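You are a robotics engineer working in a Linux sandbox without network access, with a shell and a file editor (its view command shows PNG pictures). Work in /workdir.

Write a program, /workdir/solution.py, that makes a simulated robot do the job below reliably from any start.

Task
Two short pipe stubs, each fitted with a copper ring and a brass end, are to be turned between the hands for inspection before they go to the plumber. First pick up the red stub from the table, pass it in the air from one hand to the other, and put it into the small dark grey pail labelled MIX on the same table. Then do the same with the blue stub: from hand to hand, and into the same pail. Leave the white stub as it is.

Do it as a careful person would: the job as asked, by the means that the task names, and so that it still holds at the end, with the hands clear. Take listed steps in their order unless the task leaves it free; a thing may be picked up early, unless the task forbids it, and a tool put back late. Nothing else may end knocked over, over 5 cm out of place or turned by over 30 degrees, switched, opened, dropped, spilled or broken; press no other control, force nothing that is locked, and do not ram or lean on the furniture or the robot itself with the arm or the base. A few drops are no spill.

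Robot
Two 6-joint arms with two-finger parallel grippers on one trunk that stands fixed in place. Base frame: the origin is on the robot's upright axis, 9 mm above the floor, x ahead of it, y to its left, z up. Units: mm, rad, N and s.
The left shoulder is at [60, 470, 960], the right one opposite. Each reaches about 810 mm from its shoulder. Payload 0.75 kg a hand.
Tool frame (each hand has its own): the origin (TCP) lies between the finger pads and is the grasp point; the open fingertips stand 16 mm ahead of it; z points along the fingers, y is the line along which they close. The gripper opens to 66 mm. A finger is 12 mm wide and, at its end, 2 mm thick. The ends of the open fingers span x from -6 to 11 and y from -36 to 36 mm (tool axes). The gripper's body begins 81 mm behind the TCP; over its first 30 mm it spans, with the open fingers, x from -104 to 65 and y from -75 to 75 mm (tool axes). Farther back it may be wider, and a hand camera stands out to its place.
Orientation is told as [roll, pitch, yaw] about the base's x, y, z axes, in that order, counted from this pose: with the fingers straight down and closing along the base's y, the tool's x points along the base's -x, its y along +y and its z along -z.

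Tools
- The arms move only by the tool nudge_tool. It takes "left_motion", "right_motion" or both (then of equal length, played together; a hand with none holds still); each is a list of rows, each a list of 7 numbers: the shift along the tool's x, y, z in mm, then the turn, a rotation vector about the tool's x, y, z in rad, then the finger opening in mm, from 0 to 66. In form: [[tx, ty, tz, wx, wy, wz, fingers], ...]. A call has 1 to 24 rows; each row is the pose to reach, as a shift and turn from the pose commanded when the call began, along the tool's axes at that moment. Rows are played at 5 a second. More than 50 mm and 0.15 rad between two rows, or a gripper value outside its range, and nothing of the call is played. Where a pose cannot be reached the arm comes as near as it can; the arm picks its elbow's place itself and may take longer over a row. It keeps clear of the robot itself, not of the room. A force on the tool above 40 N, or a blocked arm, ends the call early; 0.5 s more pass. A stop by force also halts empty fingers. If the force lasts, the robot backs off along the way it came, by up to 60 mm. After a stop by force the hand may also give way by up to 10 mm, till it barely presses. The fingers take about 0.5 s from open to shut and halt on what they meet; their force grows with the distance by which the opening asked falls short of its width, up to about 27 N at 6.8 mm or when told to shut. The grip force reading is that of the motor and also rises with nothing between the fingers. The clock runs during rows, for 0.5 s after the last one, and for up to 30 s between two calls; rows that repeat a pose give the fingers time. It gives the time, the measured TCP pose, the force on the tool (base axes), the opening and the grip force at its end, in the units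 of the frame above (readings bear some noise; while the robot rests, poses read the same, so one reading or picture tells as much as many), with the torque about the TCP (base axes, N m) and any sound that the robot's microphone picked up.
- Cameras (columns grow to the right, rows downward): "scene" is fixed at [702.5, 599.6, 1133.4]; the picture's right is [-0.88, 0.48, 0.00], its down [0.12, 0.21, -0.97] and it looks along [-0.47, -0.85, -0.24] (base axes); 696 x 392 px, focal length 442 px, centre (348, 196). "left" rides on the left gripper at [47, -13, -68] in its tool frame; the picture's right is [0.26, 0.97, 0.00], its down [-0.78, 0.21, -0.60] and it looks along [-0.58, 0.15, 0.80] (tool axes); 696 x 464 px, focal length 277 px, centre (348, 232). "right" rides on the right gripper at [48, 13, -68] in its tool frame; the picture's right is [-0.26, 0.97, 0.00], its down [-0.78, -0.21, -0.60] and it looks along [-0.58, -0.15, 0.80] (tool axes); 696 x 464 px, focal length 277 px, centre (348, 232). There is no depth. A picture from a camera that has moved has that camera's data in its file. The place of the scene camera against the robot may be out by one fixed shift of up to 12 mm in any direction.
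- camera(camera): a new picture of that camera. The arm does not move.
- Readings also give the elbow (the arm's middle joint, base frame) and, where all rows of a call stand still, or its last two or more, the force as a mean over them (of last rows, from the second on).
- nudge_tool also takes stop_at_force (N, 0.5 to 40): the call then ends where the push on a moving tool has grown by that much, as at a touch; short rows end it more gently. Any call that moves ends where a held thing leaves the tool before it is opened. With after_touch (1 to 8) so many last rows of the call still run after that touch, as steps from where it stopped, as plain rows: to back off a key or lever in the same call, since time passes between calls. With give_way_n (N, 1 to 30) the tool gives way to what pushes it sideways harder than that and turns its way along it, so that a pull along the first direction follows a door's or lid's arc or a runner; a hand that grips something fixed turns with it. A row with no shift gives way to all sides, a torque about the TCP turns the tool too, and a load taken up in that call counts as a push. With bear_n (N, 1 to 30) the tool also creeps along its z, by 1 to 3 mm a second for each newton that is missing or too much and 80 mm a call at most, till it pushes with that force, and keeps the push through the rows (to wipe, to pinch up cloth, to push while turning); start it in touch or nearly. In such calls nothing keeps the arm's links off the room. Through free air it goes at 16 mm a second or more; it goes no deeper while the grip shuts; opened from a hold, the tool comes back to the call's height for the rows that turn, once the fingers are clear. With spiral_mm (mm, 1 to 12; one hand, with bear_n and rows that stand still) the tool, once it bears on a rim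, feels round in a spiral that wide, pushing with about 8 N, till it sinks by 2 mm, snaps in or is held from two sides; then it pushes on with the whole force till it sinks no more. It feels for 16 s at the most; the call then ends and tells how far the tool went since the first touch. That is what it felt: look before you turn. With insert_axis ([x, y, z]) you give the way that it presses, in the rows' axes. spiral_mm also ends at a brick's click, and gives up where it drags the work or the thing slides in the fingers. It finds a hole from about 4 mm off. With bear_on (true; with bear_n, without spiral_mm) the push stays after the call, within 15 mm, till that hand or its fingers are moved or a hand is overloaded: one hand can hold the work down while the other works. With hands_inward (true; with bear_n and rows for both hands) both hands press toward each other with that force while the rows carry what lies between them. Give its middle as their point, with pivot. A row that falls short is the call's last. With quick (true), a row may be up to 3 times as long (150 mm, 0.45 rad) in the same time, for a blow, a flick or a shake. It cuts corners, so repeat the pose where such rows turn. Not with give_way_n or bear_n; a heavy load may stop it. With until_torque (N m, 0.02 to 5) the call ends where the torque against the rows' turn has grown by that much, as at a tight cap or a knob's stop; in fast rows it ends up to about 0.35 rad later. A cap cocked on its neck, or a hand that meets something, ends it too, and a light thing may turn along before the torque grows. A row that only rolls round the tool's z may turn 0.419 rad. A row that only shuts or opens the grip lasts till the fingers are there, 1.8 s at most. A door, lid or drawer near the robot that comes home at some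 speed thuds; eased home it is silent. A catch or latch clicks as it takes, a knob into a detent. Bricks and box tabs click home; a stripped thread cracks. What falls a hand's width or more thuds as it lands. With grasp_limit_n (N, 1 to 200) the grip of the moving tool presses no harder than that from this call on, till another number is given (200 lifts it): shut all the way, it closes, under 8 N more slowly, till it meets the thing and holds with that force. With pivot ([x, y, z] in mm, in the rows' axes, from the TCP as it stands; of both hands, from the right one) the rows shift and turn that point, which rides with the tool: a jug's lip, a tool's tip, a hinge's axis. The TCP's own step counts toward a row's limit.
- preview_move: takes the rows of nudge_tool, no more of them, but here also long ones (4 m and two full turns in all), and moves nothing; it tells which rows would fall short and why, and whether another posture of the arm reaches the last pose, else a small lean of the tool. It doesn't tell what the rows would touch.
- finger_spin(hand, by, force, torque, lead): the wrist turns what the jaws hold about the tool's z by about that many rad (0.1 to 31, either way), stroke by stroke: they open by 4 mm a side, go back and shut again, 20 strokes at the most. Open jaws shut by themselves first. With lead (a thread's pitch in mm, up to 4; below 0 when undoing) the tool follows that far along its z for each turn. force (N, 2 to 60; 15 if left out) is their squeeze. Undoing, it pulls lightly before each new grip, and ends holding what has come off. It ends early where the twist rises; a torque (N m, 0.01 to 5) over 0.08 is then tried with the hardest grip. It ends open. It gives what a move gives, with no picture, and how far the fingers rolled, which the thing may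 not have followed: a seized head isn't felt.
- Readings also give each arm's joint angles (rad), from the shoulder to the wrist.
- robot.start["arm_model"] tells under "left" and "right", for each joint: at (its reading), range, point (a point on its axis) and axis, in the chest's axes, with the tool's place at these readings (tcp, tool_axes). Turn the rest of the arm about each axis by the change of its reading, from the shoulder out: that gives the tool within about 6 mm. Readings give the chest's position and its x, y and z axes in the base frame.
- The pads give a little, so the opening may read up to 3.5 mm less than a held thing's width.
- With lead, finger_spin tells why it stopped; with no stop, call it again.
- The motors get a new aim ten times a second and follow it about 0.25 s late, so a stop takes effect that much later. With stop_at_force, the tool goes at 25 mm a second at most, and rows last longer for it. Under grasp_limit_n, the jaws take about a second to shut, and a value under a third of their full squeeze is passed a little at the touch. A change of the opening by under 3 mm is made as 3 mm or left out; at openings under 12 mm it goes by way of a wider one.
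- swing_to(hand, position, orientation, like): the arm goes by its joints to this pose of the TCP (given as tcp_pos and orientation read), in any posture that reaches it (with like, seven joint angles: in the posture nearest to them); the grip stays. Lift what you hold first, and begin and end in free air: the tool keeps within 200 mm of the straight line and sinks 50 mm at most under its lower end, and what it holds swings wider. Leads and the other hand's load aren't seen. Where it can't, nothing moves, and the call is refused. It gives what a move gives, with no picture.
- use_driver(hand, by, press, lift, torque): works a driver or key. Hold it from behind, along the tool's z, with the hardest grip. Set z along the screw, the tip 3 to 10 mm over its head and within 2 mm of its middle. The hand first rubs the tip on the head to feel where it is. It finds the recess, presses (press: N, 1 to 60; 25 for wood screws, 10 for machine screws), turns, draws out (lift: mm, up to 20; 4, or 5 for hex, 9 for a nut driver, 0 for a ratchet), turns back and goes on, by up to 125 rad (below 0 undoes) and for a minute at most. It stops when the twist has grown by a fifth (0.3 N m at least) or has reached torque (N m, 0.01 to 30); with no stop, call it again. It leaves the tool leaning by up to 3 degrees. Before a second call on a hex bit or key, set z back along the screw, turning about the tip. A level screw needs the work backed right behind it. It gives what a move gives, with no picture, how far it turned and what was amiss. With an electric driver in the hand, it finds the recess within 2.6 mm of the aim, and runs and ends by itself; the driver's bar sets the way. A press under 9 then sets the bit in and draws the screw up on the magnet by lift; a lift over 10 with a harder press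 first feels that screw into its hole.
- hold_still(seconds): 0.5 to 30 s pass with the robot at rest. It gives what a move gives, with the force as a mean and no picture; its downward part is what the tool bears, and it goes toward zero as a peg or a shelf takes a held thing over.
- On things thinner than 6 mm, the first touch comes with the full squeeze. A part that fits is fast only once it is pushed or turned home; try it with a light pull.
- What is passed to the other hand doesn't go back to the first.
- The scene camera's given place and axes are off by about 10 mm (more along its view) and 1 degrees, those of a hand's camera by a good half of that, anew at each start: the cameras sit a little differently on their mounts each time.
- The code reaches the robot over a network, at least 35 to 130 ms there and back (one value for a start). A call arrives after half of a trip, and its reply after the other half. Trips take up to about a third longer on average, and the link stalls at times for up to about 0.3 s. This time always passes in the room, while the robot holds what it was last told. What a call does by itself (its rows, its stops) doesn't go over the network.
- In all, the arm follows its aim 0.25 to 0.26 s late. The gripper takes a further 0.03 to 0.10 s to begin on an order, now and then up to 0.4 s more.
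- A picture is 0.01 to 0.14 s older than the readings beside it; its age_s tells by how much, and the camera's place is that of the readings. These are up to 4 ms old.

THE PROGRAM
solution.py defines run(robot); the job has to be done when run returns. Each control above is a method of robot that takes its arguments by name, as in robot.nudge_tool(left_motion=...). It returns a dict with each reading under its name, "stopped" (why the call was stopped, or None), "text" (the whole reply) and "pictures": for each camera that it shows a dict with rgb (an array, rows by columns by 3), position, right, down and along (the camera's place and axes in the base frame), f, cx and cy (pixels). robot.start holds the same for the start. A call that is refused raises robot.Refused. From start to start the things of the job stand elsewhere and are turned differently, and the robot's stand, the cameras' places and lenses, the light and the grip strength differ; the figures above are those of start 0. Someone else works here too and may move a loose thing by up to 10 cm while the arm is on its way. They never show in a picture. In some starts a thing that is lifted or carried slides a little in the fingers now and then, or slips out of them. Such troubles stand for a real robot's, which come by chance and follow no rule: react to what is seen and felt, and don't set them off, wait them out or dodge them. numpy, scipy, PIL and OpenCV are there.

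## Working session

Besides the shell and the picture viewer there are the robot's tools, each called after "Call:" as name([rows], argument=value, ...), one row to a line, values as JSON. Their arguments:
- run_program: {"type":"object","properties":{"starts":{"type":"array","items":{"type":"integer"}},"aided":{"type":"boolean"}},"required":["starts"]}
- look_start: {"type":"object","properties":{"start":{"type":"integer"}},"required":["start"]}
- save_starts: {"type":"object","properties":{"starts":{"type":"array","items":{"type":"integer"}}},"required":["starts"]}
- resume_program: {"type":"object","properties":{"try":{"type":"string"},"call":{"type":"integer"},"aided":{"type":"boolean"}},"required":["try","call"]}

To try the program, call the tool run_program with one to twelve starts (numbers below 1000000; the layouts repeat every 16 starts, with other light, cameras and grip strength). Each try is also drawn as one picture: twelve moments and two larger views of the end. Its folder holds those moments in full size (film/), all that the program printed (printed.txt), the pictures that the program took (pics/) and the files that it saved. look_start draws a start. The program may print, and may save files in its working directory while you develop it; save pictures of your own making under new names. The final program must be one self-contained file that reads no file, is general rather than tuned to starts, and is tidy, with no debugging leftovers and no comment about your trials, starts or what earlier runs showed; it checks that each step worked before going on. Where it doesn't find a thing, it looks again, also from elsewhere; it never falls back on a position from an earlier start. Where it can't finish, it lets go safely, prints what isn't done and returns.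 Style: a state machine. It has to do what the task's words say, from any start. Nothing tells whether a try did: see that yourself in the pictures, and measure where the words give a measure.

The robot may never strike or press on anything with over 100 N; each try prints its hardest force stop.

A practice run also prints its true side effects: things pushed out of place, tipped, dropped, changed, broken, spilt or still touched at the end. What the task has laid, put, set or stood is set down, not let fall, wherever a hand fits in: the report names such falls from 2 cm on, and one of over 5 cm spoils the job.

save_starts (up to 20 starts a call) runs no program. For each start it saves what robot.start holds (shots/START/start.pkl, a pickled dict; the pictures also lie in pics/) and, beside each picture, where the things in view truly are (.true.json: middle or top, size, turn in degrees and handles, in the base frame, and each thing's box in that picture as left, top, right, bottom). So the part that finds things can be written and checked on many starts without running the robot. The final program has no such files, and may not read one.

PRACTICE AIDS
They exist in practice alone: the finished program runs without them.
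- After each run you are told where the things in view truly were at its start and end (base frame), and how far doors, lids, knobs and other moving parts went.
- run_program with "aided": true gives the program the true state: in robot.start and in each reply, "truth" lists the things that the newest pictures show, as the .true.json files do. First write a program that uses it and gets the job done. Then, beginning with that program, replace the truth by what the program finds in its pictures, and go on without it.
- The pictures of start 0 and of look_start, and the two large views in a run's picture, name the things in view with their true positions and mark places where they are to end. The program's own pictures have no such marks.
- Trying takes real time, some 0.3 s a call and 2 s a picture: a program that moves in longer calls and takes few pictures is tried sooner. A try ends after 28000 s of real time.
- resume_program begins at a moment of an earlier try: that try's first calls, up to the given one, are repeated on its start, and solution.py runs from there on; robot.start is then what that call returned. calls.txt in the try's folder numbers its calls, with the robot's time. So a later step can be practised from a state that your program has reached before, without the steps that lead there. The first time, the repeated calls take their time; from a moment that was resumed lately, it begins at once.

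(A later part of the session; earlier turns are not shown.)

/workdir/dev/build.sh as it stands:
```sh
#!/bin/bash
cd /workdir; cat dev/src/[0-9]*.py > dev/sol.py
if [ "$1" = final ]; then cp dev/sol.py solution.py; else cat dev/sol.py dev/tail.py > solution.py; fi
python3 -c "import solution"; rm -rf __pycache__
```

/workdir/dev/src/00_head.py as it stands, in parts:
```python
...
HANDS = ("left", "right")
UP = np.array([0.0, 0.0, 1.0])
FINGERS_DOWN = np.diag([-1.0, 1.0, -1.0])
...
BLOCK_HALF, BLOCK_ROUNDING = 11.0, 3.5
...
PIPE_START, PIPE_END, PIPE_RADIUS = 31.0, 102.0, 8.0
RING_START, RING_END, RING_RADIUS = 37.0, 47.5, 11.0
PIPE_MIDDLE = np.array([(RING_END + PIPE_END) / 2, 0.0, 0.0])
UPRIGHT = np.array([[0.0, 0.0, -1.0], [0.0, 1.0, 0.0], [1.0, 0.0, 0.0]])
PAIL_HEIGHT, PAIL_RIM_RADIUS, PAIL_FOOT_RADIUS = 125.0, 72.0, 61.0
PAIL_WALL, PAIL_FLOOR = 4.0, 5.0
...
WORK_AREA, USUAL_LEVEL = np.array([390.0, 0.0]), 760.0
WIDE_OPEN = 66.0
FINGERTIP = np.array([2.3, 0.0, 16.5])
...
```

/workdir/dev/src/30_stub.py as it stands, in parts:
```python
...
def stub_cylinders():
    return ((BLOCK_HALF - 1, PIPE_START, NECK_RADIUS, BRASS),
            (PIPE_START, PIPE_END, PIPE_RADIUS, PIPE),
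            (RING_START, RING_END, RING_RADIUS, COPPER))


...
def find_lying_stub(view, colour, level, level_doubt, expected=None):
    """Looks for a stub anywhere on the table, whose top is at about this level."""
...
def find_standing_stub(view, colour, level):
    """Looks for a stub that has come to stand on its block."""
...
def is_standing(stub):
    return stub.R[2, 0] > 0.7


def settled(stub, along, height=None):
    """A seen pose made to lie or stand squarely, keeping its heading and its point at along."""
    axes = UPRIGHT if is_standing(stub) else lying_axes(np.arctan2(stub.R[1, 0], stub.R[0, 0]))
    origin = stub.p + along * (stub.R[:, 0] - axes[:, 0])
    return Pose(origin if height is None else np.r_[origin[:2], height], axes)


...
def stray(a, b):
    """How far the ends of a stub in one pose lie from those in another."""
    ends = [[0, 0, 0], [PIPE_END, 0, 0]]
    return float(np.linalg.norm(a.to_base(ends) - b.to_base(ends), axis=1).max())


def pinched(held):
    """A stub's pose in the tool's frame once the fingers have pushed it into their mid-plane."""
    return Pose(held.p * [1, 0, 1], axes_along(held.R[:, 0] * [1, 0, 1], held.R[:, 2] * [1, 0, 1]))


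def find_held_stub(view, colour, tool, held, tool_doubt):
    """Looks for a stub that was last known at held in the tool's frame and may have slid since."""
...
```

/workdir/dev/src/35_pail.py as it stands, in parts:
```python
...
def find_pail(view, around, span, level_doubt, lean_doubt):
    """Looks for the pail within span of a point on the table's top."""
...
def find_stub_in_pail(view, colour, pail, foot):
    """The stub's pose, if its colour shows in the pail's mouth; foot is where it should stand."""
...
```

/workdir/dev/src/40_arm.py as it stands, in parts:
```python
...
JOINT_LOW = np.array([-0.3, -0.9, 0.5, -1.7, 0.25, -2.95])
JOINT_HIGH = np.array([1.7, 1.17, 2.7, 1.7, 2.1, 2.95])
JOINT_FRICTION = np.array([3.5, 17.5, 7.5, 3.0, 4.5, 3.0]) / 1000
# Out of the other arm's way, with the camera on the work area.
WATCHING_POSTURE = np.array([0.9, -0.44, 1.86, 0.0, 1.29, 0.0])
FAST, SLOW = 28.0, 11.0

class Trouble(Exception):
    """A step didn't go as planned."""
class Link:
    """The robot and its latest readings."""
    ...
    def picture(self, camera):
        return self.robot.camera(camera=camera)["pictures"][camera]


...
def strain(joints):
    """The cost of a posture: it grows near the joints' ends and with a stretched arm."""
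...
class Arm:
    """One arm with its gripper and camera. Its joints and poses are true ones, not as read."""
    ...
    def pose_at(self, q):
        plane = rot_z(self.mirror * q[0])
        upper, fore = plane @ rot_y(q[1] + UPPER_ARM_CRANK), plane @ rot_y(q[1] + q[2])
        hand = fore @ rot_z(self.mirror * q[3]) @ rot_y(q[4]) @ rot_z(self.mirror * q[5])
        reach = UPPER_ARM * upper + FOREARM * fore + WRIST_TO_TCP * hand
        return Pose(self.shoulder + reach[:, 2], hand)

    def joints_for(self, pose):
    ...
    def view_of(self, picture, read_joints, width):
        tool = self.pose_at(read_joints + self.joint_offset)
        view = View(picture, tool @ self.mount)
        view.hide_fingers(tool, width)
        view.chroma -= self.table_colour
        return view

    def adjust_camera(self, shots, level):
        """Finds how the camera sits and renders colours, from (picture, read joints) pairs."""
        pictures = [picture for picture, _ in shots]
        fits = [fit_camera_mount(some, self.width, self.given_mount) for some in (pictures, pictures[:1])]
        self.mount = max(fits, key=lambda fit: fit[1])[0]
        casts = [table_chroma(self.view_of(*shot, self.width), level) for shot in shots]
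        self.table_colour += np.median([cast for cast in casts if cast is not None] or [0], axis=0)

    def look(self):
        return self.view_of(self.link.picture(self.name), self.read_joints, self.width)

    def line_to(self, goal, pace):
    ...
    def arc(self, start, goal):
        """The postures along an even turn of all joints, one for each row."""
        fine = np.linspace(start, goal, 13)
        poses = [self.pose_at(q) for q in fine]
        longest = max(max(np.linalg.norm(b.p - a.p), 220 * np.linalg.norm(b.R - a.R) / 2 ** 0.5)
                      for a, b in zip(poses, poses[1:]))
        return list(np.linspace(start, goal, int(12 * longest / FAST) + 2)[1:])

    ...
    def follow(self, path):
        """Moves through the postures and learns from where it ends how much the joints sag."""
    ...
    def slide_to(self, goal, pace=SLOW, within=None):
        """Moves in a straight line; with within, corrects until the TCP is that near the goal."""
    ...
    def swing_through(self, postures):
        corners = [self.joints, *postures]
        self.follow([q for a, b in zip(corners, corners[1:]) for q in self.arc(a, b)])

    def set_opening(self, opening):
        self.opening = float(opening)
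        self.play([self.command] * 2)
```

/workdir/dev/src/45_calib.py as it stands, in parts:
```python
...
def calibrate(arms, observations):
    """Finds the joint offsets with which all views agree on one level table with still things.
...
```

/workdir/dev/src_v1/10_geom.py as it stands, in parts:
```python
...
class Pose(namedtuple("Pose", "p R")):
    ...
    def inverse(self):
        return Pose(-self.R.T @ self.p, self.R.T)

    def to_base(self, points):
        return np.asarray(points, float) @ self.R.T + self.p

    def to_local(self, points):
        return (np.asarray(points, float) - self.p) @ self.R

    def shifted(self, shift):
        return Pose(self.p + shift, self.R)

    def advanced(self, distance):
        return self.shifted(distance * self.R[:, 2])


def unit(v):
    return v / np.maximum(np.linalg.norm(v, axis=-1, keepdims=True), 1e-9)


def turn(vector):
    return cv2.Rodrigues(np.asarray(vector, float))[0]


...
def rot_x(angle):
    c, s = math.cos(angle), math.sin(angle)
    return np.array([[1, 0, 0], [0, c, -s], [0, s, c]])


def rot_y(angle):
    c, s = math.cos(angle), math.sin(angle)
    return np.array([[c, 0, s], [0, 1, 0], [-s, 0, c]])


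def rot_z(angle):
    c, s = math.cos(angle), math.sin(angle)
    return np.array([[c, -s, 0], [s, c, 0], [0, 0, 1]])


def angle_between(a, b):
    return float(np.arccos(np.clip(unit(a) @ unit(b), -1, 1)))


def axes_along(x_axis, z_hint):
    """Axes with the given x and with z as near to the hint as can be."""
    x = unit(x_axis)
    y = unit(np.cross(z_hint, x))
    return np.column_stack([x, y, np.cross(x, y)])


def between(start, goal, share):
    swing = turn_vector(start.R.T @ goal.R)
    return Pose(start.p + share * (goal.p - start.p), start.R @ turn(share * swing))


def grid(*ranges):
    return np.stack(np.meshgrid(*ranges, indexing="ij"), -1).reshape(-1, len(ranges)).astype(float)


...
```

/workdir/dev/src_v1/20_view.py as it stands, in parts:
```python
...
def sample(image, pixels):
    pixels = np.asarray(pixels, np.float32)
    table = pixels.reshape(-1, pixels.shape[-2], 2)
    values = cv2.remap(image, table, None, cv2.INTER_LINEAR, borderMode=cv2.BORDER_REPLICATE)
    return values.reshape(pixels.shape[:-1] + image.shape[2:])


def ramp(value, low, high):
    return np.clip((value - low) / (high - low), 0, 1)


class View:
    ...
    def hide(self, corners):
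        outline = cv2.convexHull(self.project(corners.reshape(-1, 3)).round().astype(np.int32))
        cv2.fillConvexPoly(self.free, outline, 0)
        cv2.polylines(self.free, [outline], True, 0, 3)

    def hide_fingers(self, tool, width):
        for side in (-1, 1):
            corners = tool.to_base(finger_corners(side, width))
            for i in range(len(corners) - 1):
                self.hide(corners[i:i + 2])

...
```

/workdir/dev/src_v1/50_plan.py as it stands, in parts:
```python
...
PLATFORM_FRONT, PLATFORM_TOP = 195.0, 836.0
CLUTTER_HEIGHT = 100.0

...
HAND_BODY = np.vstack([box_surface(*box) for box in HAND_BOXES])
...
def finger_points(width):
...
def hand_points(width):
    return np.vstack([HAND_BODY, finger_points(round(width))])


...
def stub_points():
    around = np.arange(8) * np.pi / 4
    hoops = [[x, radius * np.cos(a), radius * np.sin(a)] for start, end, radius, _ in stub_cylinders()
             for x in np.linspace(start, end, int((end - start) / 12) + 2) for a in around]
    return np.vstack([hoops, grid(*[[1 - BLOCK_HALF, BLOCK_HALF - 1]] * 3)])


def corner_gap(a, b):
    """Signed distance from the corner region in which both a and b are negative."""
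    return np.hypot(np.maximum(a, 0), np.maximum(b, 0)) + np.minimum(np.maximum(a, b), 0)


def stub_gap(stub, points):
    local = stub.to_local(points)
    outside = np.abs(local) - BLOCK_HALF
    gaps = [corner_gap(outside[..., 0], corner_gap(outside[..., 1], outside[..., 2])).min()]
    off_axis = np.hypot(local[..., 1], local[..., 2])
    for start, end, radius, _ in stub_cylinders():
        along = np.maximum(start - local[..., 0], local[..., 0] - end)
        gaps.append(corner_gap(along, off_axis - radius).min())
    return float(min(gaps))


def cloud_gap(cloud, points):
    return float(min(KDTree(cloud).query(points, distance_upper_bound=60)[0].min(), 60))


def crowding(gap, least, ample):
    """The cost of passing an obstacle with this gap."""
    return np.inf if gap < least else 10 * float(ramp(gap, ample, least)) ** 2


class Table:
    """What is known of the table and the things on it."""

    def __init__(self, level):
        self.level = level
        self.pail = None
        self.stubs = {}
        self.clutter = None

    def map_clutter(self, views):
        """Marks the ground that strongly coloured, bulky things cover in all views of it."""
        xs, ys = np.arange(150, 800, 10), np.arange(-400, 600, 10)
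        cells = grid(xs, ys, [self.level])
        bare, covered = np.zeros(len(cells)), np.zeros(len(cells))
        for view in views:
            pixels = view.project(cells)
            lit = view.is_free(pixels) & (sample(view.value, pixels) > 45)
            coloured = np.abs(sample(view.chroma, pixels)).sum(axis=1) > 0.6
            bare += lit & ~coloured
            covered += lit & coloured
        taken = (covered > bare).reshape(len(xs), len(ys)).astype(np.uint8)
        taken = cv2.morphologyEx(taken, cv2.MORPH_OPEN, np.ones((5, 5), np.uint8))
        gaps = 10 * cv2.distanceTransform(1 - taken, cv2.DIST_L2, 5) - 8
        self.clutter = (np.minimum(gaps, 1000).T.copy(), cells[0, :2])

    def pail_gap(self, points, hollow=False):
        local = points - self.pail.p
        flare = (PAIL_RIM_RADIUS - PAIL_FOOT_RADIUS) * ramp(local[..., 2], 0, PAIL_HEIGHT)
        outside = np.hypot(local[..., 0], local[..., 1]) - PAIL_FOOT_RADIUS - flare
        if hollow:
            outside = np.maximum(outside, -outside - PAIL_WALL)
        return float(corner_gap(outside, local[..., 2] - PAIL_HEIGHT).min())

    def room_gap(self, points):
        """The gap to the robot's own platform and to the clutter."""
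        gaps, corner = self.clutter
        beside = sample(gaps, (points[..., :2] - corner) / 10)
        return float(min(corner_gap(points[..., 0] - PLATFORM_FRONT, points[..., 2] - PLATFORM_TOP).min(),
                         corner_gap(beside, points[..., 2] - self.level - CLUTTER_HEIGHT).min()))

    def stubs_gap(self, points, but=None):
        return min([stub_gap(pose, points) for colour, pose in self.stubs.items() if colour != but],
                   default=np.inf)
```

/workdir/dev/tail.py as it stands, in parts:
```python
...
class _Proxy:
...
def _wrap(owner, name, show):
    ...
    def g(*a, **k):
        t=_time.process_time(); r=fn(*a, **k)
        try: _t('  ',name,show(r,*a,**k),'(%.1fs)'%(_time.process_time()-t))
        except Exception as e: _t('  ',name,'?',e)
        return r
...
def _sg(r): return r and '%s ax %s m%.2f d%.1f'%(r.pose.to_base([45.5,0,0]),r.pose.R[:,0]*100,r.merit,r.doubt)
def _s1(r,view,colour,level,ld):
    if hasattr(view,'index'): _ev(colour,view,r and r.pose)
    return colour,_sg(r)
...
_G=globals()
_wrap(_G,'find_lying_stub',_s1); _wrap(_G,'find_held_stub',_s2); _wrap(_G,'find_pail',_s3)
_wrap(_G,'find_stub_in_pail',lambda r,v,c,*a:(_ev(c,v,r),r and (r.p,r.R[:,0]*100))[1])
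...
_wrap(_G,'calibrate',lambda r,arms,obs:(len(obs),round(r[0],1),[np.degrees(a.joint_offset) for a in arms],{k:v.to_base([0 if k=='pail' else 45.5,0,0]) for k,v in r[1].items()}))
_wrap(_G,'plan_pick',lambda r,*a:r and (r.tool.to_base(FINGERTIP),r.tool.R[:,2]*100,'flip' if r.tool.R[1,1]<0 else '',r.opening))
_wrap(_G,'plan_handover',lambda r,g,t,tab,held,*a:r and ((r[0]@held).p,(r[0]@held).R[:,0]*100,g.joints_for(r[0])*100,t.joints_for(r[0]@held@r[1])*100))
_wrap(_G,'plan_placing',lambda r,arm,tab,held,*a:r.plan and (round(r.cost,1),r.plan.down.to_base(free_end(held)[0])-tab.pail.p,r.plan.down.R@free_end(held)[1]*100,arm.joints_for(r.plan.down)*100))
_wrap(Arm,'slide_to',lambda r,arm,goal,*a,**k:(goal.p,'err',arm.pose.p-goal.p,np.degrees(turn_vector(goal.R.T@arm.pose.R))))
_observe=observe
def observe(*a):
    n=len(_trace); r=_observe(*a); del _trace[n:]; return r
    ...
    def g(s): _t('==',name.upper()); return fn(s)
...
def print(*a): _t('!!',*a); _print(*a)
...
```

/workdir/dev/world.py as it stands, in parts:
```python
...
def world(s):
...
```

```bash
cd /workdir/dev
python3 - <<'E'
def sub(f,a,b,n=1):
    s=open('src/'+f).read(); assert a in s,(f,a); open('src/'+f,'w').write(s.replace(a,b) if n==0 else s.replace(a,b,n))
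sub('40_arm.py','# Out of the other','MOST_SAG = 0.025\n# Out of the other')
sub('40_arm.py','FAST, SLOW = 28.0, 11.0','# The length of one row.\nFAST, SLOW = 28.0, 11.0')
s=open('src/50_plan.py').read()
s=s[:s.index('def stub_gap')]+'''def stub_gap(stub, points):
    local = stub.to_local(points)
    outside = np.abs(local) - BLOCK_HALF
    gaps = corner_gap(outside[..., 0], corner_gap(outside[..., 1], outside[..., 2]))
    off_axis = np.hypot(local[..., 1], local[..., 2])
    for start, end, radius, _ in stub_cylinders():
        along = np.maximum(start - local[..., 0], local[..., 0] - end)
        gaps = np.minimum(gaps, corner_gap(along, off_axis - radius))
    return gaps.min(axis=-1)


def cloud_gap(cloud, points):
    return float(min(KDTree(cloud).query(points, distance_upper_bound=60)[0].min(), 60))


def crowding(gap, least, ample):
    """The cost of passing an obstacle with this gap."""
    return np.where(gap < least, np.inf, 10 * ramp(gap, ample, least) ** 2)


class Table:
    """What is known of the table and the things on it."""

    def __init__(self, level):
        self.level = level
        self.pail = None
        self.stubs = {}
        self.clutter = None

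    def headroom(self, points):
        """How far the points are above the height at which they clear the pail wherever it stands."""
        return points[..., 2].min(axis=-1) - self.level - PAIL_HEIGHT - RIM_CLEARANCE

    def is_in_pail(self, stub):
        return np.linalg.norm((stub.p - self.pail.p)[:2]) < PAIL_FOOT_RADIUS

    def move_pail(self, foot):
        for colour, stub in self.stubs.items():
            if self.is_in_pail(stub):
                self.stubs[colour] = stub.shifted(foot - self.pail.p)
        self.pail = Pose(foot, np.eye(3))

'''+s[s.index('    def map_clutter'):s.index('    def pail_gap')]+'''    def pail_gap(self, points, hollow=False):
        local = points - self.pail.p
        flare = (PAIL_RIM_RADIUS - PAIL_FOOT_RADIUS) * ramp(local[..., 2], 0, PAIL_HEIGHT)
        outside = np.hypot(local[..., 0], local[..., 1]) - PAIL_FOOT_RADIUS - flare
        if hollow:
            outside = np.maximum(outside, -outside - PAIL_WALL)
        return corner_gap(outside, local[..., 2] - PAIL_HEIGHT).min(axis=-1)

    def clutter_gap(self, points):
        gaps, corner = self.clutter
        beside = sample(gaps, (points[..., :2] - corner) / 10)
        return corner_gap(beside, points[..., 2] - self.level - CLUTTER_HEIGHT).min(axis=-1)

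    def room_gap(self, points):
        """The gap to the robot's own platform and to the clutter."""
        platform = corner_gap(points[..., 0] - PLATFORM_FRONT, points[..., 2] - PLATFORM_TOP)
        return np.minimum(platform.min(axis=-1), self.clutter_gap(points))

    def stubs_gap(self, points, but=None):
        gaps = [stub_gap(stub, points) for colour, stub in self.stubs.items() if colour != but]
        return functools.reduce(np.minimum, gaps, 1000.0)
'''
s=s.replace('CLUTTER_HEIGHT = 100.0','CLUTTER_HEIGHT, RIM_CLEARANCE = 100.0, 20.0')
open('src/50_plan.py','w').write(s)
E
cat > src/55_choose.py <<'E'
# ---------------------------------------------------------------- choosing poses

Choice = namedtuple("Choice", "cost plan")
# Where along a stub the fingers close, how far the hand leans to the open end, and which way it faces.
Way = namedtuple("Way", "along pitch flipped")
# The tool's pose in the stub's frame, the opening with which it gets there, and from how far back.
Grip = namedtuple("Grip", "way tool opening approach")
Handover = namedtuple("Handover", "giving taking")
Placing = namedtuple("Placing", "above down")
TIP_GAP, STAND_OFF = 3.0, 70.0
TAKING_OPENING, PLACING_OPENING = 44.0, 30.0


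def cheapest(options, complete=lambda plan: (0, plan)):
    """The best of (cost, plan) pairs; complete(plan) gives a further cost and the full plan."""
    best = Choice(np.inf, None)
    for cost, plan in sorted(options, key=lambda option: option[0]):
        if cost >= best.cost:
            break
        further, full = complete(plan)
        if cost + further < best.cost:
            best = Choice(cost + further, full)
    return best


def degrees(first, last, step):
    return np.radians(np.arange(first, last + 1, step))


def effort(arm, pose, start):
    """The strain of reaching a pose, and a little for the way there from the start posture."""
    joints = arm.joints_for(pose)
    return np.inf if joints is None else strain(joints) + 0.15 * ((joints - start) ** 2).sum()


def grip_pose(way, depth, roll=0.0):
    """The tool in the stub's frame, with its fingertips depth beyond the stub's axis."""
    axes = rot_x(roll) @ rot_y(way.pitch) @ FINGERS_DOWN @ rot_z(np.pi * way.flipped)
    return Pose(np.array([way.along, 0, 0]) - axes @ (FINGERTIP - depth * UP), axes)


def facing(arm, target, tilt, bank, spin, spot):
    """A pose, tilted outward from the shoulder, that has the target at spot in its frame."""
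    outward = unit((target - arm.shoulder) * [1, 1, 0])
    axes = axes_along(outward, UP) @ rot_y(-tilt) @ rot_x(bank) @ rot_z(spin) @ FINGERS_DOWN
    return Pose(target - axes @ spot, axes)


def plan_lookout(arm, table, load, target):
    """A pose from which the hand's camera looks down at a point of the table, as steeply as can be."""
    options = []
    for tilt, spin, ahead, distance in itertools.product(degrees(0, 48, 12), degrees(-150, 150, 30),
                                                         (10, 60, 140), (270, 320)):
        pose = facing(arm, target, tilt, 0, spin, np.array([-ahead, 0, distance]))
        slant = angle_between(pose.to_base(arm.mount.p) - target, UP)
        if table.headroom(pose.to_base(load)) > 10:
            options.append((effort(arm, pose, arm.joints) + 12 * slant ** 2 + distance / 25, pose))
    return cheapest(options).plan


def approach_cost(table, colour, tool, grip):
    """How crowded the hand's way down to a stub is."""
    hand = hand_points(grip.opening)
    points = np.vstack([tool.advanced(-back).to_base(hand) for back in np.arange(0, grip.approach, 30)])
    points = points[table.headroom(points[:, None]) < 0]
    return (crowding(table.pail_gap(points), 4, 20) + crowding(table.room_gap(points), 6, 25)
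            + crowding(tool.to_base(HAND_BODY)[:, 2].min() - table.level, 8, 25)
            + crowding(table.stubs_gap(points, but=colour), -4, 6))


def plan_pick(arm, table, colour, ways):
    """The best grip on a stub on the table, in one of the ways that are given with their costs."""
    stub = table.stubs[colour]
    options = []
    for (cost, way), opening in itertools.product(ways, (46, 40, 34)):
        most = 8 if way.along < BLOCK_HALF else 24
        for roll in degrees(0, 330, 30) if is_standing(stub) else degrees(-most, most, 8):
            tool = stub @ grip_pose(way, 0, roll)
            steepness, fingers = -tool.R[2, 2], tool.to_base(finger_points(opening))
            if steepness < 0.45:
                continue
            depth = min((fingers[:, 2].min() - table.level - TIP_GAP) / steepness, 9.0)
            approach = max(depth - table.headroom(fingers) / steepness, STAND_OFF)
            reach = max(strain(arm.joints_for(tool.advanced(d))) for d in (depth, depth - approach))
            options.append((cost + reach + 10 * tool.R[2, 1] ** 2 + ((46 - opening) / 9) ** 2
                            + 0.5 * crowding(depth, 0.5, 6),
                            Grip(way, grip_pose(way, depth, roll), opening, approach)))
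    return cheapest(options, lambda grip: (approach_cost(table, colour, stub @ grip.tool, grip), grip))


def ways_to_pass_on():
    """Grips on the brass block or the ring; they leave the open end to the other hand."""
    ring = (RING_START + RING_END) / 2
    kinds = ((0.0, 0.0, False), (1.5, ring, False), (4.0, ring, True), (6.0, 0.0, True))
    return [(cost + 3 * pitch ** 2, Way(along, pitch, flipped))
            for cost, along, flipped in kinds for pitch in degrees(-45, 45, 15)]


def ways_to_place(arm, table, offset):
    """Grips near the open end, with what it would cost to put the stub into the pail that way."""
    ways = [Way(PIPE_END - 15, pitch, flipped) for pitch in degrees(0, 60, 15) for flipped in (False, True)]
    return [(plan_placing(arm, table, grip_pose(way, 5).inverse(), offset).cost, way) for way in ways]


def plan_taking(arm, table, offset):
    """The second hand's grip: on the open end, and as nearly along the pipe as the pail allows."""
    grips = [(cost, grip_pose(Way(PIPE_END - 17, np.radians(pitch), False), 4))
             for cost, pitch in ((0, 68), (1, 56), (2, 44))]
    return cheapest(grips, lambda tool: (plan_placing(arm, table, tool.inverse(), offset).cost, tool))


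def free_spots(table):
    """Points of the table near the work area, with a cost for lying near the pail or the white stub."""
    spots = []
    for shift in grid(range(-80, 41, 30), range(-120, 161, 40)):
        spot = np.r_[WORK_AREA + shift, table.level]
        white = stub_gap(table.stubs["white"], spot[None]) if "white" in table.stubs else np.inf
        spots.append(((np.hypot(*shift) / 90) ** 2 + 0.4 * crowding(white, -20, 110)
                      + crowding(table.pail_gap(spot[None]), 25, 90)
                      + crowding(table.clutter_gap(spot[None]), 0, 90), spot))
    return sorted(spots, key=lambda option: option[0])


def plan_handover(giver, taker, table, held, end_grip):
    """The giver's pose and the taker's grip for passing a stub, low over a free part of the table."""
    rolls = [Pose(np.zeros(3), rot_x(roll)) for roll in degrees(0, 330, 30)]
    giving, taking = [roll @ held.inverse() for roll in rolls], [roll @ end_grip for roll in rolls]
    hand = hand_points(TAKING_OPENING)
    swept = np.vstack([hand, hand - STAND_OFF * UP])
    meeting = [crowding(cloud_gap(giving[0].to_base(swept), tool.to_base(swept)), 12, 45)
               for tool in taking]
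    reaching = np.array([0.9, 0.5, 1.3, 0.0, 0.9, 0.0])

    def cost_of(arm, stub, tool):
        pose = stub @ tool
        cost = effort(arm, pose, reaching)
        if cost > 9 or table.headroom(pose.to_base(swept)) < 0:
            return np.inf
        pipe = stub.to_base(PIPE_MIDDLE)
        sight = pipe - pose.to_base(arm.mount.p)
        backdrop = pipe + sight * (pipe[2] - table.level) / max(-sight[2], 1)
        return (cost + strain(arm.joints_for(pose.advanced(-STAND_OFF)))
                + (3 if arm is taker else 1) * ramp(table.clutter_gap(backdrop[None]), 80, 0))

    def complete(middle):
        options = []
        for lean, heading in itertools.product(degrees(15, 75, 15), degrees(0, 330, 30)):
            axes = rot_z(heading) @ rot_y(lean - np.pi / 2)
            stub = Pose(middle - RING_END * axes[:, 0], axes)
            gives = [cost_of(giver, stub, tool) for tool in giving]
            if min(gives) < np.inf and table.headroom(stub.to_base(stub_points())) > 0:
                takes = [cost_of(taker, stub, tool) for tool in taking]
                options += [(lean ** 2 + gives[i] + takes[j] + meeting[j - i], (stub, i, j))
                            for i, j in itertools.product(range(len(rolls)), repeat=2)]
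        cost, best = cheapest(options)
        return cost, best and Handover(best[0] @ giving[best[1]], taking[best[2] - best[1]])

    return cheapest([(cost + height / 30, spot + height * UP) for cost, spot in free_spots(table)[:6]
                     for height in (195, 215)], complete).plan


def free_end(held):
    """In the tool's frame: the middle of the block's face, on which the stub is stood."""
    return held.to_base([-BLOCK_HALF, 0, 0])


def plan_placing(arm, table, held, offset):
    """Poses above the pail and down in it that stand a held stub on its floor, about offset off centre."""
    frame = axes_along((arm.shoulder - table.pail.p) * [1, 1, 0], UP)
    end, stub = free_end(held), held.to_base(stub_points())
    load = np.vstack([stub, hand_points(PLACING_OPENING)])
    feet = grid(range(-36, 37, 9), range(-36, 37, 9), [0])
    feet = feet[np.linalg.norm(feet, axis=1) < 41]

    def tightness(poses, shifts):
        points = np.vstack([pose.to_base(load) for pose in poses])
        points = points[table.headroom(points[:, None]) < 0] + shifts[..., None, :]
        return (crowding(table.pail_gap(points, hollow=True), 2, 15)
                + crowding(table.stubs_gap(points), -4, 16))

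    def with_above(down):
        options = []
        for lean, inward in itertools.product(degrees(0, 16, 8), (0, 20, 40)):
            axes = turn(lean * frame[:, 1]) @ down.R
            above = Pose(down.to_base(end) + inward * frame[:, 0] - axes @ end, axes)
            above = above.shifted(-table.headroom(above.to_base(load)) * UP)
            options.append((0.5 * strain(arm.joints_for(above)) + lean + inward / 100, above))
        return cheapest(options, lambda above: (
            tightness([between(above, down, t) for t in np.arange(1, 6) / 6], np.zeros(3)),
            Placing(above, down)))

    def with_foot(tool):
        costs = tightness([tool], feet) + (np.linalg.norm(feet - offset, axis=1) / 20) ** 2
        options = [(costs[i] + 0.5 * strain(arm.joints_for(tool.shifted(feet[i]))), tool.shifted(feet[i]))
                   for i in np.flatnonzero(costs < np.inf)]
        return cheapest(sorted(options, key=lambda option: option[0])[:3], with_above)

    options = []
    for lean, bank, spin in itertools.product(degrees(-56, 32, 8), degrees(-36, 36, 12),
                                              degrees(0, 330, 30)):
        axes = frame @ turn([-bank, lean, 0]) @ rot_z(spin) @ UPRIGHT @ held.R.T
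        lowest = np.r_[(axes @ end)[:2], (stub @ axes[2]).min()]
        tool = Pose(table.pail.p + PAIL_FLOOR * UP - lowest, axes)
        if axes[2, 2] < -0.3 and arm.joints_for(tool.shifted(20 * frame[:, 0])) is not None:
            cost = 4 * min(np.hypot(lean, bank), 0.5) + 2 * (lean ** 2 + bank ** 2)
            options += [(cost + 0.7 * fall, tool.shifted(fall * UP)) for fall in (0, 10, 30)]
    return cheapest(options, with_foot)


def plan_putting_back(arm, table, held):
    """A pose in which a held stub lies or stands on a free part of the table."""
    axis = FINGERS_DOWN @ held.R[:, 0]
    resting = UP if axis[2] > 0.75 else unit(axis * [1, 1, 0])
    square = turn(unit(np.cross(axis, resting)) * angle_between(axis, resting)) @ FINGERS_DOWN
    load = np.vstack([held.to_base(stub_points()), hand_points(TAKING_OPENING)])
    options = []
    for (cost, spot), spin in itertools.product(free_spots(table), degrees(0, 330, 30)):
        axes = rot_z(spin) @ square
        pose = Pose(spot - (load @ axes[2]).min() * UP, axes)
        above = pose.shifted((PAIL_HEIGHT + RIM_CLEARANCE) * UP)
        options.append((cost + strain(arm.joints_for(pose)) + effort(arm, above, arm.joints),
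                        Placing(above, pose)))

    def complete(placing):
        points = placing.down.to_base(load)
        gap = min(table.pail_gap(points) - 10, table.room_gap(points), table.stubs_gap(points))
        return crowding(gap, 5, 40), placing

    return cheapest(options, complete).plan


def plan_rise(arm, table, load):
    """The pose above the pail's height to which a hand that is low among the things rises."""
    start = arm.pose
    outward = unit((start.p - arm.shoulder) * [1, 1, 0])
    options = []
    for x, y, lean in grid(np.arange(-2, 3) / 5, np.arange(-2, 3) / 5, (0, 0.15, 0.3)):
        top = Pose(start.p, turn(lean * np.cross(outward, UP)) @ start.R)
        top = top.shifted(-table.headroom(top.to_base(load)) * np.array([x, y, 1]))
        options.append((0.5 * strain(arm.joints_for(top)) + 10 * (x ** 2 + y ** 2) + 4 * lean, top))

    def complete(top):
        points = np.vstack([between(start, top, t).to_base(load) for t in (0.2, 0.4, 0.6, 0.8)])
        gap = min(table.pail_gap(points, hollow=True), table.room_gap(points))
        return 3 * crowding(gap, -40, 20), top

    return cheapest(options, complete).plan


def plan_route(arm, table, load, goal, other):
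    """Postures by which the arm gets to the goal above the things and clear of the other hand."""
    start, end = arm.joints, arm.joints_for(goal)
    if end is None:
        return None
    other_hand = other.pose.to_base(hand_points(other.width))

    def raised(joints, height):
        lift = np.array([0, -1.3, 0.6, 0, 0.7, 0]) / 560
        return [np.clip(joints + height * lift, JOINT_LOW, JOINT_HIGH)] if height else []

    def gap_at(joints):
        points = arm.pose_at(joints).to_base(load)
        return min(table.headroom(points) + RIM_CLEARANCE, 0.6 * cloud_gap(other_hand, points))

    at_ends = min(gap_at(start), gap_at(end))

    def complete(route):
        corners = [start, *route]
        gap = min(gap_at(q) for a, b in zip(corners, corners[1:]) for q in arm.arc(a, b))
        return crowding(gap, min(6, at_ends - 8), min(RIM_CLEARANCE, at_ends)), route

    return cheapest([((up + down) / 80, raised(start, up) + raised(end, down) + [end])
                     for up, down in itertools.product((0, 40, 90, 160), repeat=2)], complete).plan


E
cat > src/60_job.py <<'E'
# ---------------------------------------------------------------- the job

# Tilt, bank and spin of the hand in degrees: views from many sides tell the joints' offsets.
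SURVEY_VIEWS = ((30, 15, -100), (12, -12, -35), (36, -15, 30), (18, 15, 100))
SEARCH_PLACES = WORK_AREA + [[0, 0], [0, 150], [-40, -150], [160, 60], [140, -100], [-100, 60]]
MOST_SETBACKS = 10


class State(enum.Enum):
    SURVEY = enum.auto()
    LOCATE = enum.auto()
    CHOOSE = enum.auto()
    APPROACH = enum.auto()
    PICK_UP = enum.auto()
    PRESENT = enum.auto()
    TAKE = enum.auto()
    HAND_OFF = enum.auto()
    CARRY = enum.auto()
    SET_DOWN = enum.auto()
    CONFIRM = enum.auto()
    RECOVER = enum.auto()
    GIVE_UP = enum.auto()
    FINISH = enum.auto()
    END = enum.auto()


class Job:
    """The state machine. Each state is the method of its name, which gives the next state."""

    def __init__(self, robot):
        self.link = Link(robot)
        self.giver, self.taker = self.arms = [Arm(self.link, name) for name in HANDS]
        self.table = Table(USUAL_LEVEL)
        self.waiting = ["red", "blue"]
        self.pail_alarms = []
        self.begin_stub()

    def begin_stub(self):
        self.passed = False
        self.held = self.grip = self.handover = self.placing = None
        self.ways_tried = []
        self.setbacks = 0

    def run(self):
        state = State.SURVEY
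        while state is not State.END:
            try:
                state = getattr(self, state.name.lower())()
            except Trouble as trouble:
                print(f"{state.name}: {trouble}")
                self.setbacks += 1
                state = {State.GIVE_UP: State.FINISH, State.FINISH: State.END}.get(
                    state, State.RECOVER if self.setbacks < MOST_SETBACKS else State.GIVE_UP)
        for colour in self.waiting:
            print(f"Not done: the {colour} stub hasn't been passed on and put into the pail.")

    @property
    def colour(self):
        return self.waiting[0]

    @property
    def carrier(self):
        return self.taker if self.passed else self.giver

    @property
    def offset(self):
        """Where in the pail the stub should stand: at the far side if another has to follow."""
        return np.array([28.0 if len(self.waiting) > 1 else 0.0, 0, 0])

    def partner(self, arm):
        return self.giver if arm is self.taker else self.taker

    # ------------------------------------------------------------ moves

    def load(self, arm):
        """The hand and what it holds, as points in its tool frame."""
        hand = hand_points(max(arm.width, arm.opening))
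        return np.vstack([hand, self.held.to_base(stub_points())]) if arm.is_holding else hand

    def is_low(self, arm):
        return self.table.headroom(arm.pose.to_base(self.load(arm))) < -RIM_CLEARANCE / 2

    def rise(self, arm):
        top = plan_rise(arm, self.table, self.load(arm))
        if not top:
            raise Trouble(f"there is no way up for the {arm.name} hand")
        arm.slide_to(top)

    def travel(self, arm, goal):
        if self.is_low(arm):
            self.rise(arm)
        route = goal and plan_route(arm, self.table, self.load(arm), goal, self.partner(arm))
        if not route:
            raise Trouble(f"there is no clear way for the {arm.name} hand")
        arm.swing_through(route)

    def park(self, arm):
        rest = arm.pose_at(WATCHING_POSTURE)
        if np.linalg.norm(arm.pose.p - rest.p) > 40:
            self.travel(arm, rest)

    def let_go(self, arm):
        """Opens the fingers a little and draws the hand away."""
        if self.is_low(arm):
            arm.set_opening(max(arm.opening, PLACING_OPENING))
            self.rise(arm)
        else:
            arm.set_opening(max(arm.opening, TAKING_OPENING))
            retreats = [arm.pose.advanced(-back) for back in (STAND_OFF, 50, 35, 0)]
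            arm.slide_to(min(retreats, key=lambda pose: arm.joints_for(pose) is None))
        arm.opening = WIDE_OPEN

    # ------------------------------------------------------------ looks

    def views_of(self, places):
        """Views of these places on the table, by one hand and then, if that is empty, the other."""
        for arm in [self.carrier] if self.carrier.is_holding else self.arms:
            self.park(self.partner(arm))
            for place in places:
                lookout = plan_lookout(arm, self.table, self.load(arm), np.r_[place, self.table.level + 20])
                if lookout:
                    self.travel(arm, lookout)
                    yield self.check_hold(arm) if arm.is_holding else arm.look()

    def note_stubs(self, view):
        """Updates the stubs that a view shows on the table; gives the seen pose of the one in turn."""
        table, in_turn = self.table, None
        for colour in (*self.waiting[self.carrier.is_holding:], "white"):
            known = table.stubs.get(colour)
            seen = find_lying_stub(view, colour, table.level, 6, known)
            if colour == self.colour and self.held:
                seen = max(seen, find_standing_stub(view, colour, table.level),
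                           key=lambda sighting: sighting.merit if sighting else 0)
            if not seen or seen.doubt > 5:
                continue
            if colour == self.colour:
                in_turn = seen.pose
            if colour == self.colour or not known or stray(known, seen.pose) > 12 + 3 * seen.doubt:
                table.stubs[colour] = settled(seen.pose, RING_END, table.level + BLOCK_HALF)
        return in_turn

    def pail_in(self, view):
        """The middle of the pail's foot, if a view shows the pail well."""
        seen = find_pail(view, self.table.pail.p, 120, 3, 0.02)
        if seen and seen.doubt < 5:
            return np.r_[seen.pose.to_base(PAIL_HEIGHT * UP)[:2], self.table.level]
        return None

    def note_pail(self, view):
        foot = self.pail_in(view)
        if foot is not None:
            self.table.move_pail(foot)
        return foot is not None

    def watch_pail(self, slack=12):
        """Has the parked hand make sure that the pail is where it was; tells whether it saw it."""
        busy = self.carrier
        view = self.partner(busy).look()
        view.hide(busy.pose.to_base(HAND_BODY))
        view.hide_fingers(busy.pose, busy.width)
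        foot = self.pail_in(view)
        if foot is None:
            return False
        if all(np.linalg.norm(foot - known) > slack for known in (self.table.pail.p, *self.pail_alarms)):
            self.pail_alarms.append(foot)
            self.table.move_pail(foot)
            raise Trouble("the pail is no longer where it was")
        return True

    def check_hold(self, arm):
        """Makes sure that the arm holds the stub and sees how it sits; gives the view past it."""
        if not arm.is_holding:
            raise Trouble(f"the {self.colour} stub isn't in the {arm.name} hand")
        view = arm.look()
        seen = find_held_stub(view, self.colour, arm.pose, self.held, 0)
        if seen:
            self.held = arm.pose.inverse() @ seen.pose
        view.hide((arm.pose @ self.held).to_base(stub_points()))
        return view

    # ------------------------------------------------------------ states

    def survey(self):
        """Looks at the table from several sides, which also calibrates cameras and joints."""
        table = self.table
        target = np.r_[SEARCH_PLACES[self.setbacks % len(SEARCH_PLACES)], table.level]
        shots = {arm: [arm.shoot()] for arm in self.arms}
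        self.giver.swing_through([WATCHING_POSTURE])
        for arm in (self.taker, self.giver):
            postures = [arm.joints_for(facing(arm, target, *angles, np.array([-45, 0, 280])))
                        for angles in np.radians(SURVEY_VIEWS) * [1, arm.mirror, arm.mirror]]
            for posture in [q for q in postures if strain(q) < np.inf] + [WATCHING_POSTURE]:
                arm.swing_through([posture])
                shots[arm].append(arm.shoot())
            arm.adjust_camera(shots[arm], table.level)
        for level_doubt, lean_doubt in ((25, 0.08), (10, 0.03)):
            observations = [seen for arm in self.arms for shot in shots[arm]
                            for seen in observe(arm, *shot, table.level, level_doubt, lean_doubt)]
            if sum(seen.name == "pail" for seen in observations) < 2:
                raise Trouble("the pail isn't to be seen")
            table.level, things = calibrate(self.arms, observations)
        table.pail, table.stubs = things.pop("pail"), things
        table.map_clutter([arm.view_of(*shot, arm.width) for arm in self.arms for shot in shots[arm]])
        return State.LOCATE

    def locate(self):
        """Looks from place to place until it has seen the pail and, unless it is held, the stub."""
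        table, holding = self.table, self.carrier.is_holding
        last = table.stubs.pop(self.colour, None)
        places = [table.pail.p[:2], *([last.to_base(PIPE_MIDDLE)[:2]] if last else []), *SEARCH_PLACES]
        pail_seen = False
        for view in self.views_of(places):
            if not pail_seen:
                pail_seen = self.note_pail(view)
                if pail_seen and self.held and not holding and self.stub_in_pail(view):
                    return State.CONFIRM if self.passed else State.GIVE_UP
            self.note_stubs(view)
            if pail_seen and holding:
                return State.CARRY if self.passed else State.PRESENT
            if pail_seen and self.colour in table.stubs:
                return State.CHOOSE
        raise Trouble(f"the {self.colour + ' stub' if pail_seen else 'pail'} isn't to be seen")

    def choose(self):
        """Settles how to grip the stub and, if no hand has had it yet, which one picks it up."""
        table = self.table

        def pick(arm, ways):
            return plan_pick(arm, table, self.colour,
                             [(cost + 2 * self.ways_tried[:-1].count(way), way) for cost, way in ways])

        def whole_pass(giver):
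            picking, taking = pick(giver, ways_to_pass_on()), plan_taking(self.partner(giver), table, self.offset)
            return picking.cost + taking.cost, (giver, picking.plan)

        if self.passed:
            self.grip = pick(self.taker, ways_to_place(self.taker, table, self.offset)).plan
        else:
            plan = cheapest([(0, self.giver), (np.inf if self.held else 5, self.taker)], whole_pass).plan
            giver, self.grip = plan or (self.giver, None)
            self.giver, self.taker = giver, self.partner(giver)
        if not self.grip:
            raise Trouble(f"the hands can't get the {self.colour} stub from where it is into the pail")
        self.ways_tried.append(self.grip.way)
        return State.APPROACH

    def approach(self):
        """Comes down on the stub in steps, looking at it and its surroundings before each."""
        arm, table, grip = self.carrier, self.table, self.grip
        stub = table.stubs[self.colour]
        planned = stub @ grip.tool
        cost = approach_cost(table, self.colour, planned, grip)
        self.park(self.partner(arm))
        self.travel(arm, planned.advanced(-grip.approach))
        arm.opening = grip.opening
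        for back, slack in ((STAND_OFF, 20), (30, 15), (0, 10)):
            seen = self.note_stubs(view := arm.look()) or self.stub_at_fingers(view, stub)
            if not seen or stray(seen, stub) > slack:
                raise Trouble(f"the {self.colour} stub is no longer where it was")
            self.watch_pail()
            if approach_cost(table, self.colour, planned, grip) > cost + 2:
                raise Trouble("another stub has come in the way")
            stub = settled(seen, grip.way.along)
            arm.slide_to((stub @ grip.tool).advanced(-back), within=None if back else 2)
        table.stubs[self.colour] = stub
        return State.PICK_UP

    def stub_at_fingers(self, view, stub):
        seen = find_held_stub(view, self.colour, stub @ self.grip.tool, self.grip.tool.inverse(), 3)
        return seen and seen.pose

    def stub_in_pail(self, view):
        foot = self.placing.down.to_base(free_end(self.held)) if self.placing else self.table.pail.p
        return find_stub_in_pail(view, self.colour, self.table.pail, foot)

    def pick_up(self):
        """Sees that the stub is between the fingers, grips it and lifts it."""
        arm, stub = self.carrier, self.table.stubs[self.colour]
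        seen = self.stub_at_fingers(arm.look(), stub)
        if not seen or stray(seen, stub) > 8:
            raise Trouble(f"the {self.colour} stub isn't between the fingers")
        arm.set_opening(0)
        self.held = pinched(arm.pose.inverse() @ settled(seen, self.grip.way.along))
        if not arm.is_holding:
            raise Trouble(f"the fingers missed the {self.colour} stub")
        self.rise(arm)
        del self.table.stubs[self.colour]
        return State.CARRY if self.passed else State.PRESENT

    def present(self):
        """Holds the stub up with its open end toward the other hand."""
        self.park(self.taker)
        self.check_hold(self.giver)
        self.watch_pail()
        end_grip = plan_taking(self.taker, self.table, self.offset).plan
        self.handover = end_grip and plan_handover(self.giver, self.taker, self.table, self.held, end_grip)
        if not self.handover:
            raise Trouble("the hands can't pass the stub on as it is held")
        self.travel(self.giver, self.handover.giving)
        self.check_hold(self.giver)
        return State.TAKE

    def take(self):
        """Brings the second hand onto the open end in steps, looking before each, and grips."""
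        arm, stub = self.taker, self.giver.pose @ self.held
        self.travel(arm, self.taking_pose(stub).advanced(-STAND_OFF))
        arm.opening = TAKING_OPENING
        for back, doubt in ((35, 12), (0, 4), (0, 3)):
            seen = find_held_stub(arm.look(), self.colour, stub @ self.held.inverse(), self.held, doubt)
            if not seen or not self.giver.is_holding:
                raise Trouble(f"the {self.colour} stub isn't where it should be handed over")
            stub = seen.pose
            arm.slide_to(self.taking_pose(stub).advanced(-back), within=None if back else 1.5)
        arm.set_opening(0)
        if not arm.is_holding:
            raise Trouble(f"the second hand missed the {self.colour} stub")
        return State.HAND_OFF

    def taking_pose(self, stub):
        pose = stub @ self.handover.taking
        giving_hand = self.giver.pose.to_base(hand_points(TAKING_OPENING))
        if cloud_gap(giving_hand, pose.to_base(hand_points(TAKING_OPENING))) < 6:
            raise Trouble("the hands would touch")
        return pose

    def hand_off(self):
        """The first hand lets go and draws back."""
        self.passed, self.held = True, self.handover.taking.inverse()
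        self.let_go(self.giver)
        return State.CARRY

    def carry(self):
        """Takes the stub to above the pail, and checks both there."""
        arm, table = self.taker, self.table
        self.park(self.giver)
        self.check_hold(arm)
        for _ in range(3):
            held, pail = self.held, table.pail
            placing = plan_placing(arm, table, held, self.offset).plan
            if not placing:
                raise Trouble("the hand can't bring the stub into the pail")
            self.travel(arm, placing.above)
            if not any([self.note_pail(self.check_hold(arm)), self.watch_pail()]):
                raise Trouble("the pail isn't under the hand")
            shift = table.pail.p - pail.p + placing.down.R @ (free_end(held) - free_end(self.held))
            if stray(held, self.held) < 8 and np.linalg.norm(shift) < 15:
                self.placing = Placing(*(pose.shifted(shift) for pose in placing))
                return State.SET_DOWN
        raise Trouble("the stub or the pail doesn't stay where it is seen")

    def set_down(self):
        """Stands the stub on the pail's floor, lets go and draws the hand out."""
        arm, (above, down) = self.taker, self.placing
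        arm.slide_to(above)
        arm.slide_to(between(above, down, 0.35), within=6)
        self.watch_pail(slack=25)
        held = self.held
        self.check_hold(arm)
        if stray(held, self.held) > 12:
            raise Trouble(f"the {self.colour} stub has slid in the fingers")
        arm.slide_to(down.shifted(down.R @ (free_end(held) - free_end(self.held))), within=10)
        arm.set_opening(PLACING_OPENING)
        arm.slide_to(above)
        arm.opening = WIDE_OPEN
        return State.CONFIRM

    def confirm(self):
        """Looks into the pail for the stub."""
        table = self.table
        for view in self.views_of([table.pail.p[:2]]):
            stub = self.note_pail(view) and self.stub_in_pail(view)
            if stub:
                table.stubs[self.waiting.pop(0)] = stub
                self.begin_stub()
                return State.LOCATE if self.waiting else State.FINISH
        raise Trouble(f"the {self.colour} stub doesn't show in the pail")

    def recover(self):
        """Frees the empty hands and goes on from wherever the stub is now."""
        if not self.table.pail:
            return State.SURVEY
        if self.taker.is_holding and not self.passed:
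            return State.HAND_OFF
        for arm in (self.partner(self.carrier), self.carrier):
            if not arm.is_holding and arm.opening < WIDE_OPEN:
                self.let_go(arm)
        return State.LOCATE

    def give_up(self):
        """Puts a stub that is still held back on the table."""
        arm = self.carrier
        if arm.is_holding:
            self.park(self.partner(arm))
            placing = plan_putting_back(arm, self.table, self.held)
            if not placing:
                raise Trouble(f"there is no room to put the {self.colour} stub down")
            self.travel(arm, placing.above)
            arm.slide_to(placing.down)
            self.let_go(arm)
        return State.FINISH

    def finish(self):
        """Takes both hands clear of the table."""
        for arm in self.arms:
            self.park(arm)
        return State.END


def run(robot):
    Job(robot).run()
E
python3 - <<'E'
def sub(f,a,b,n=1):
    s=open(f).read(); assert a in s,(f,a); open(f,'w').write(s.replace(a,b) if n==0 else s.replace(a,b,n))
sub('src/40_arm.py','''    def look(self):
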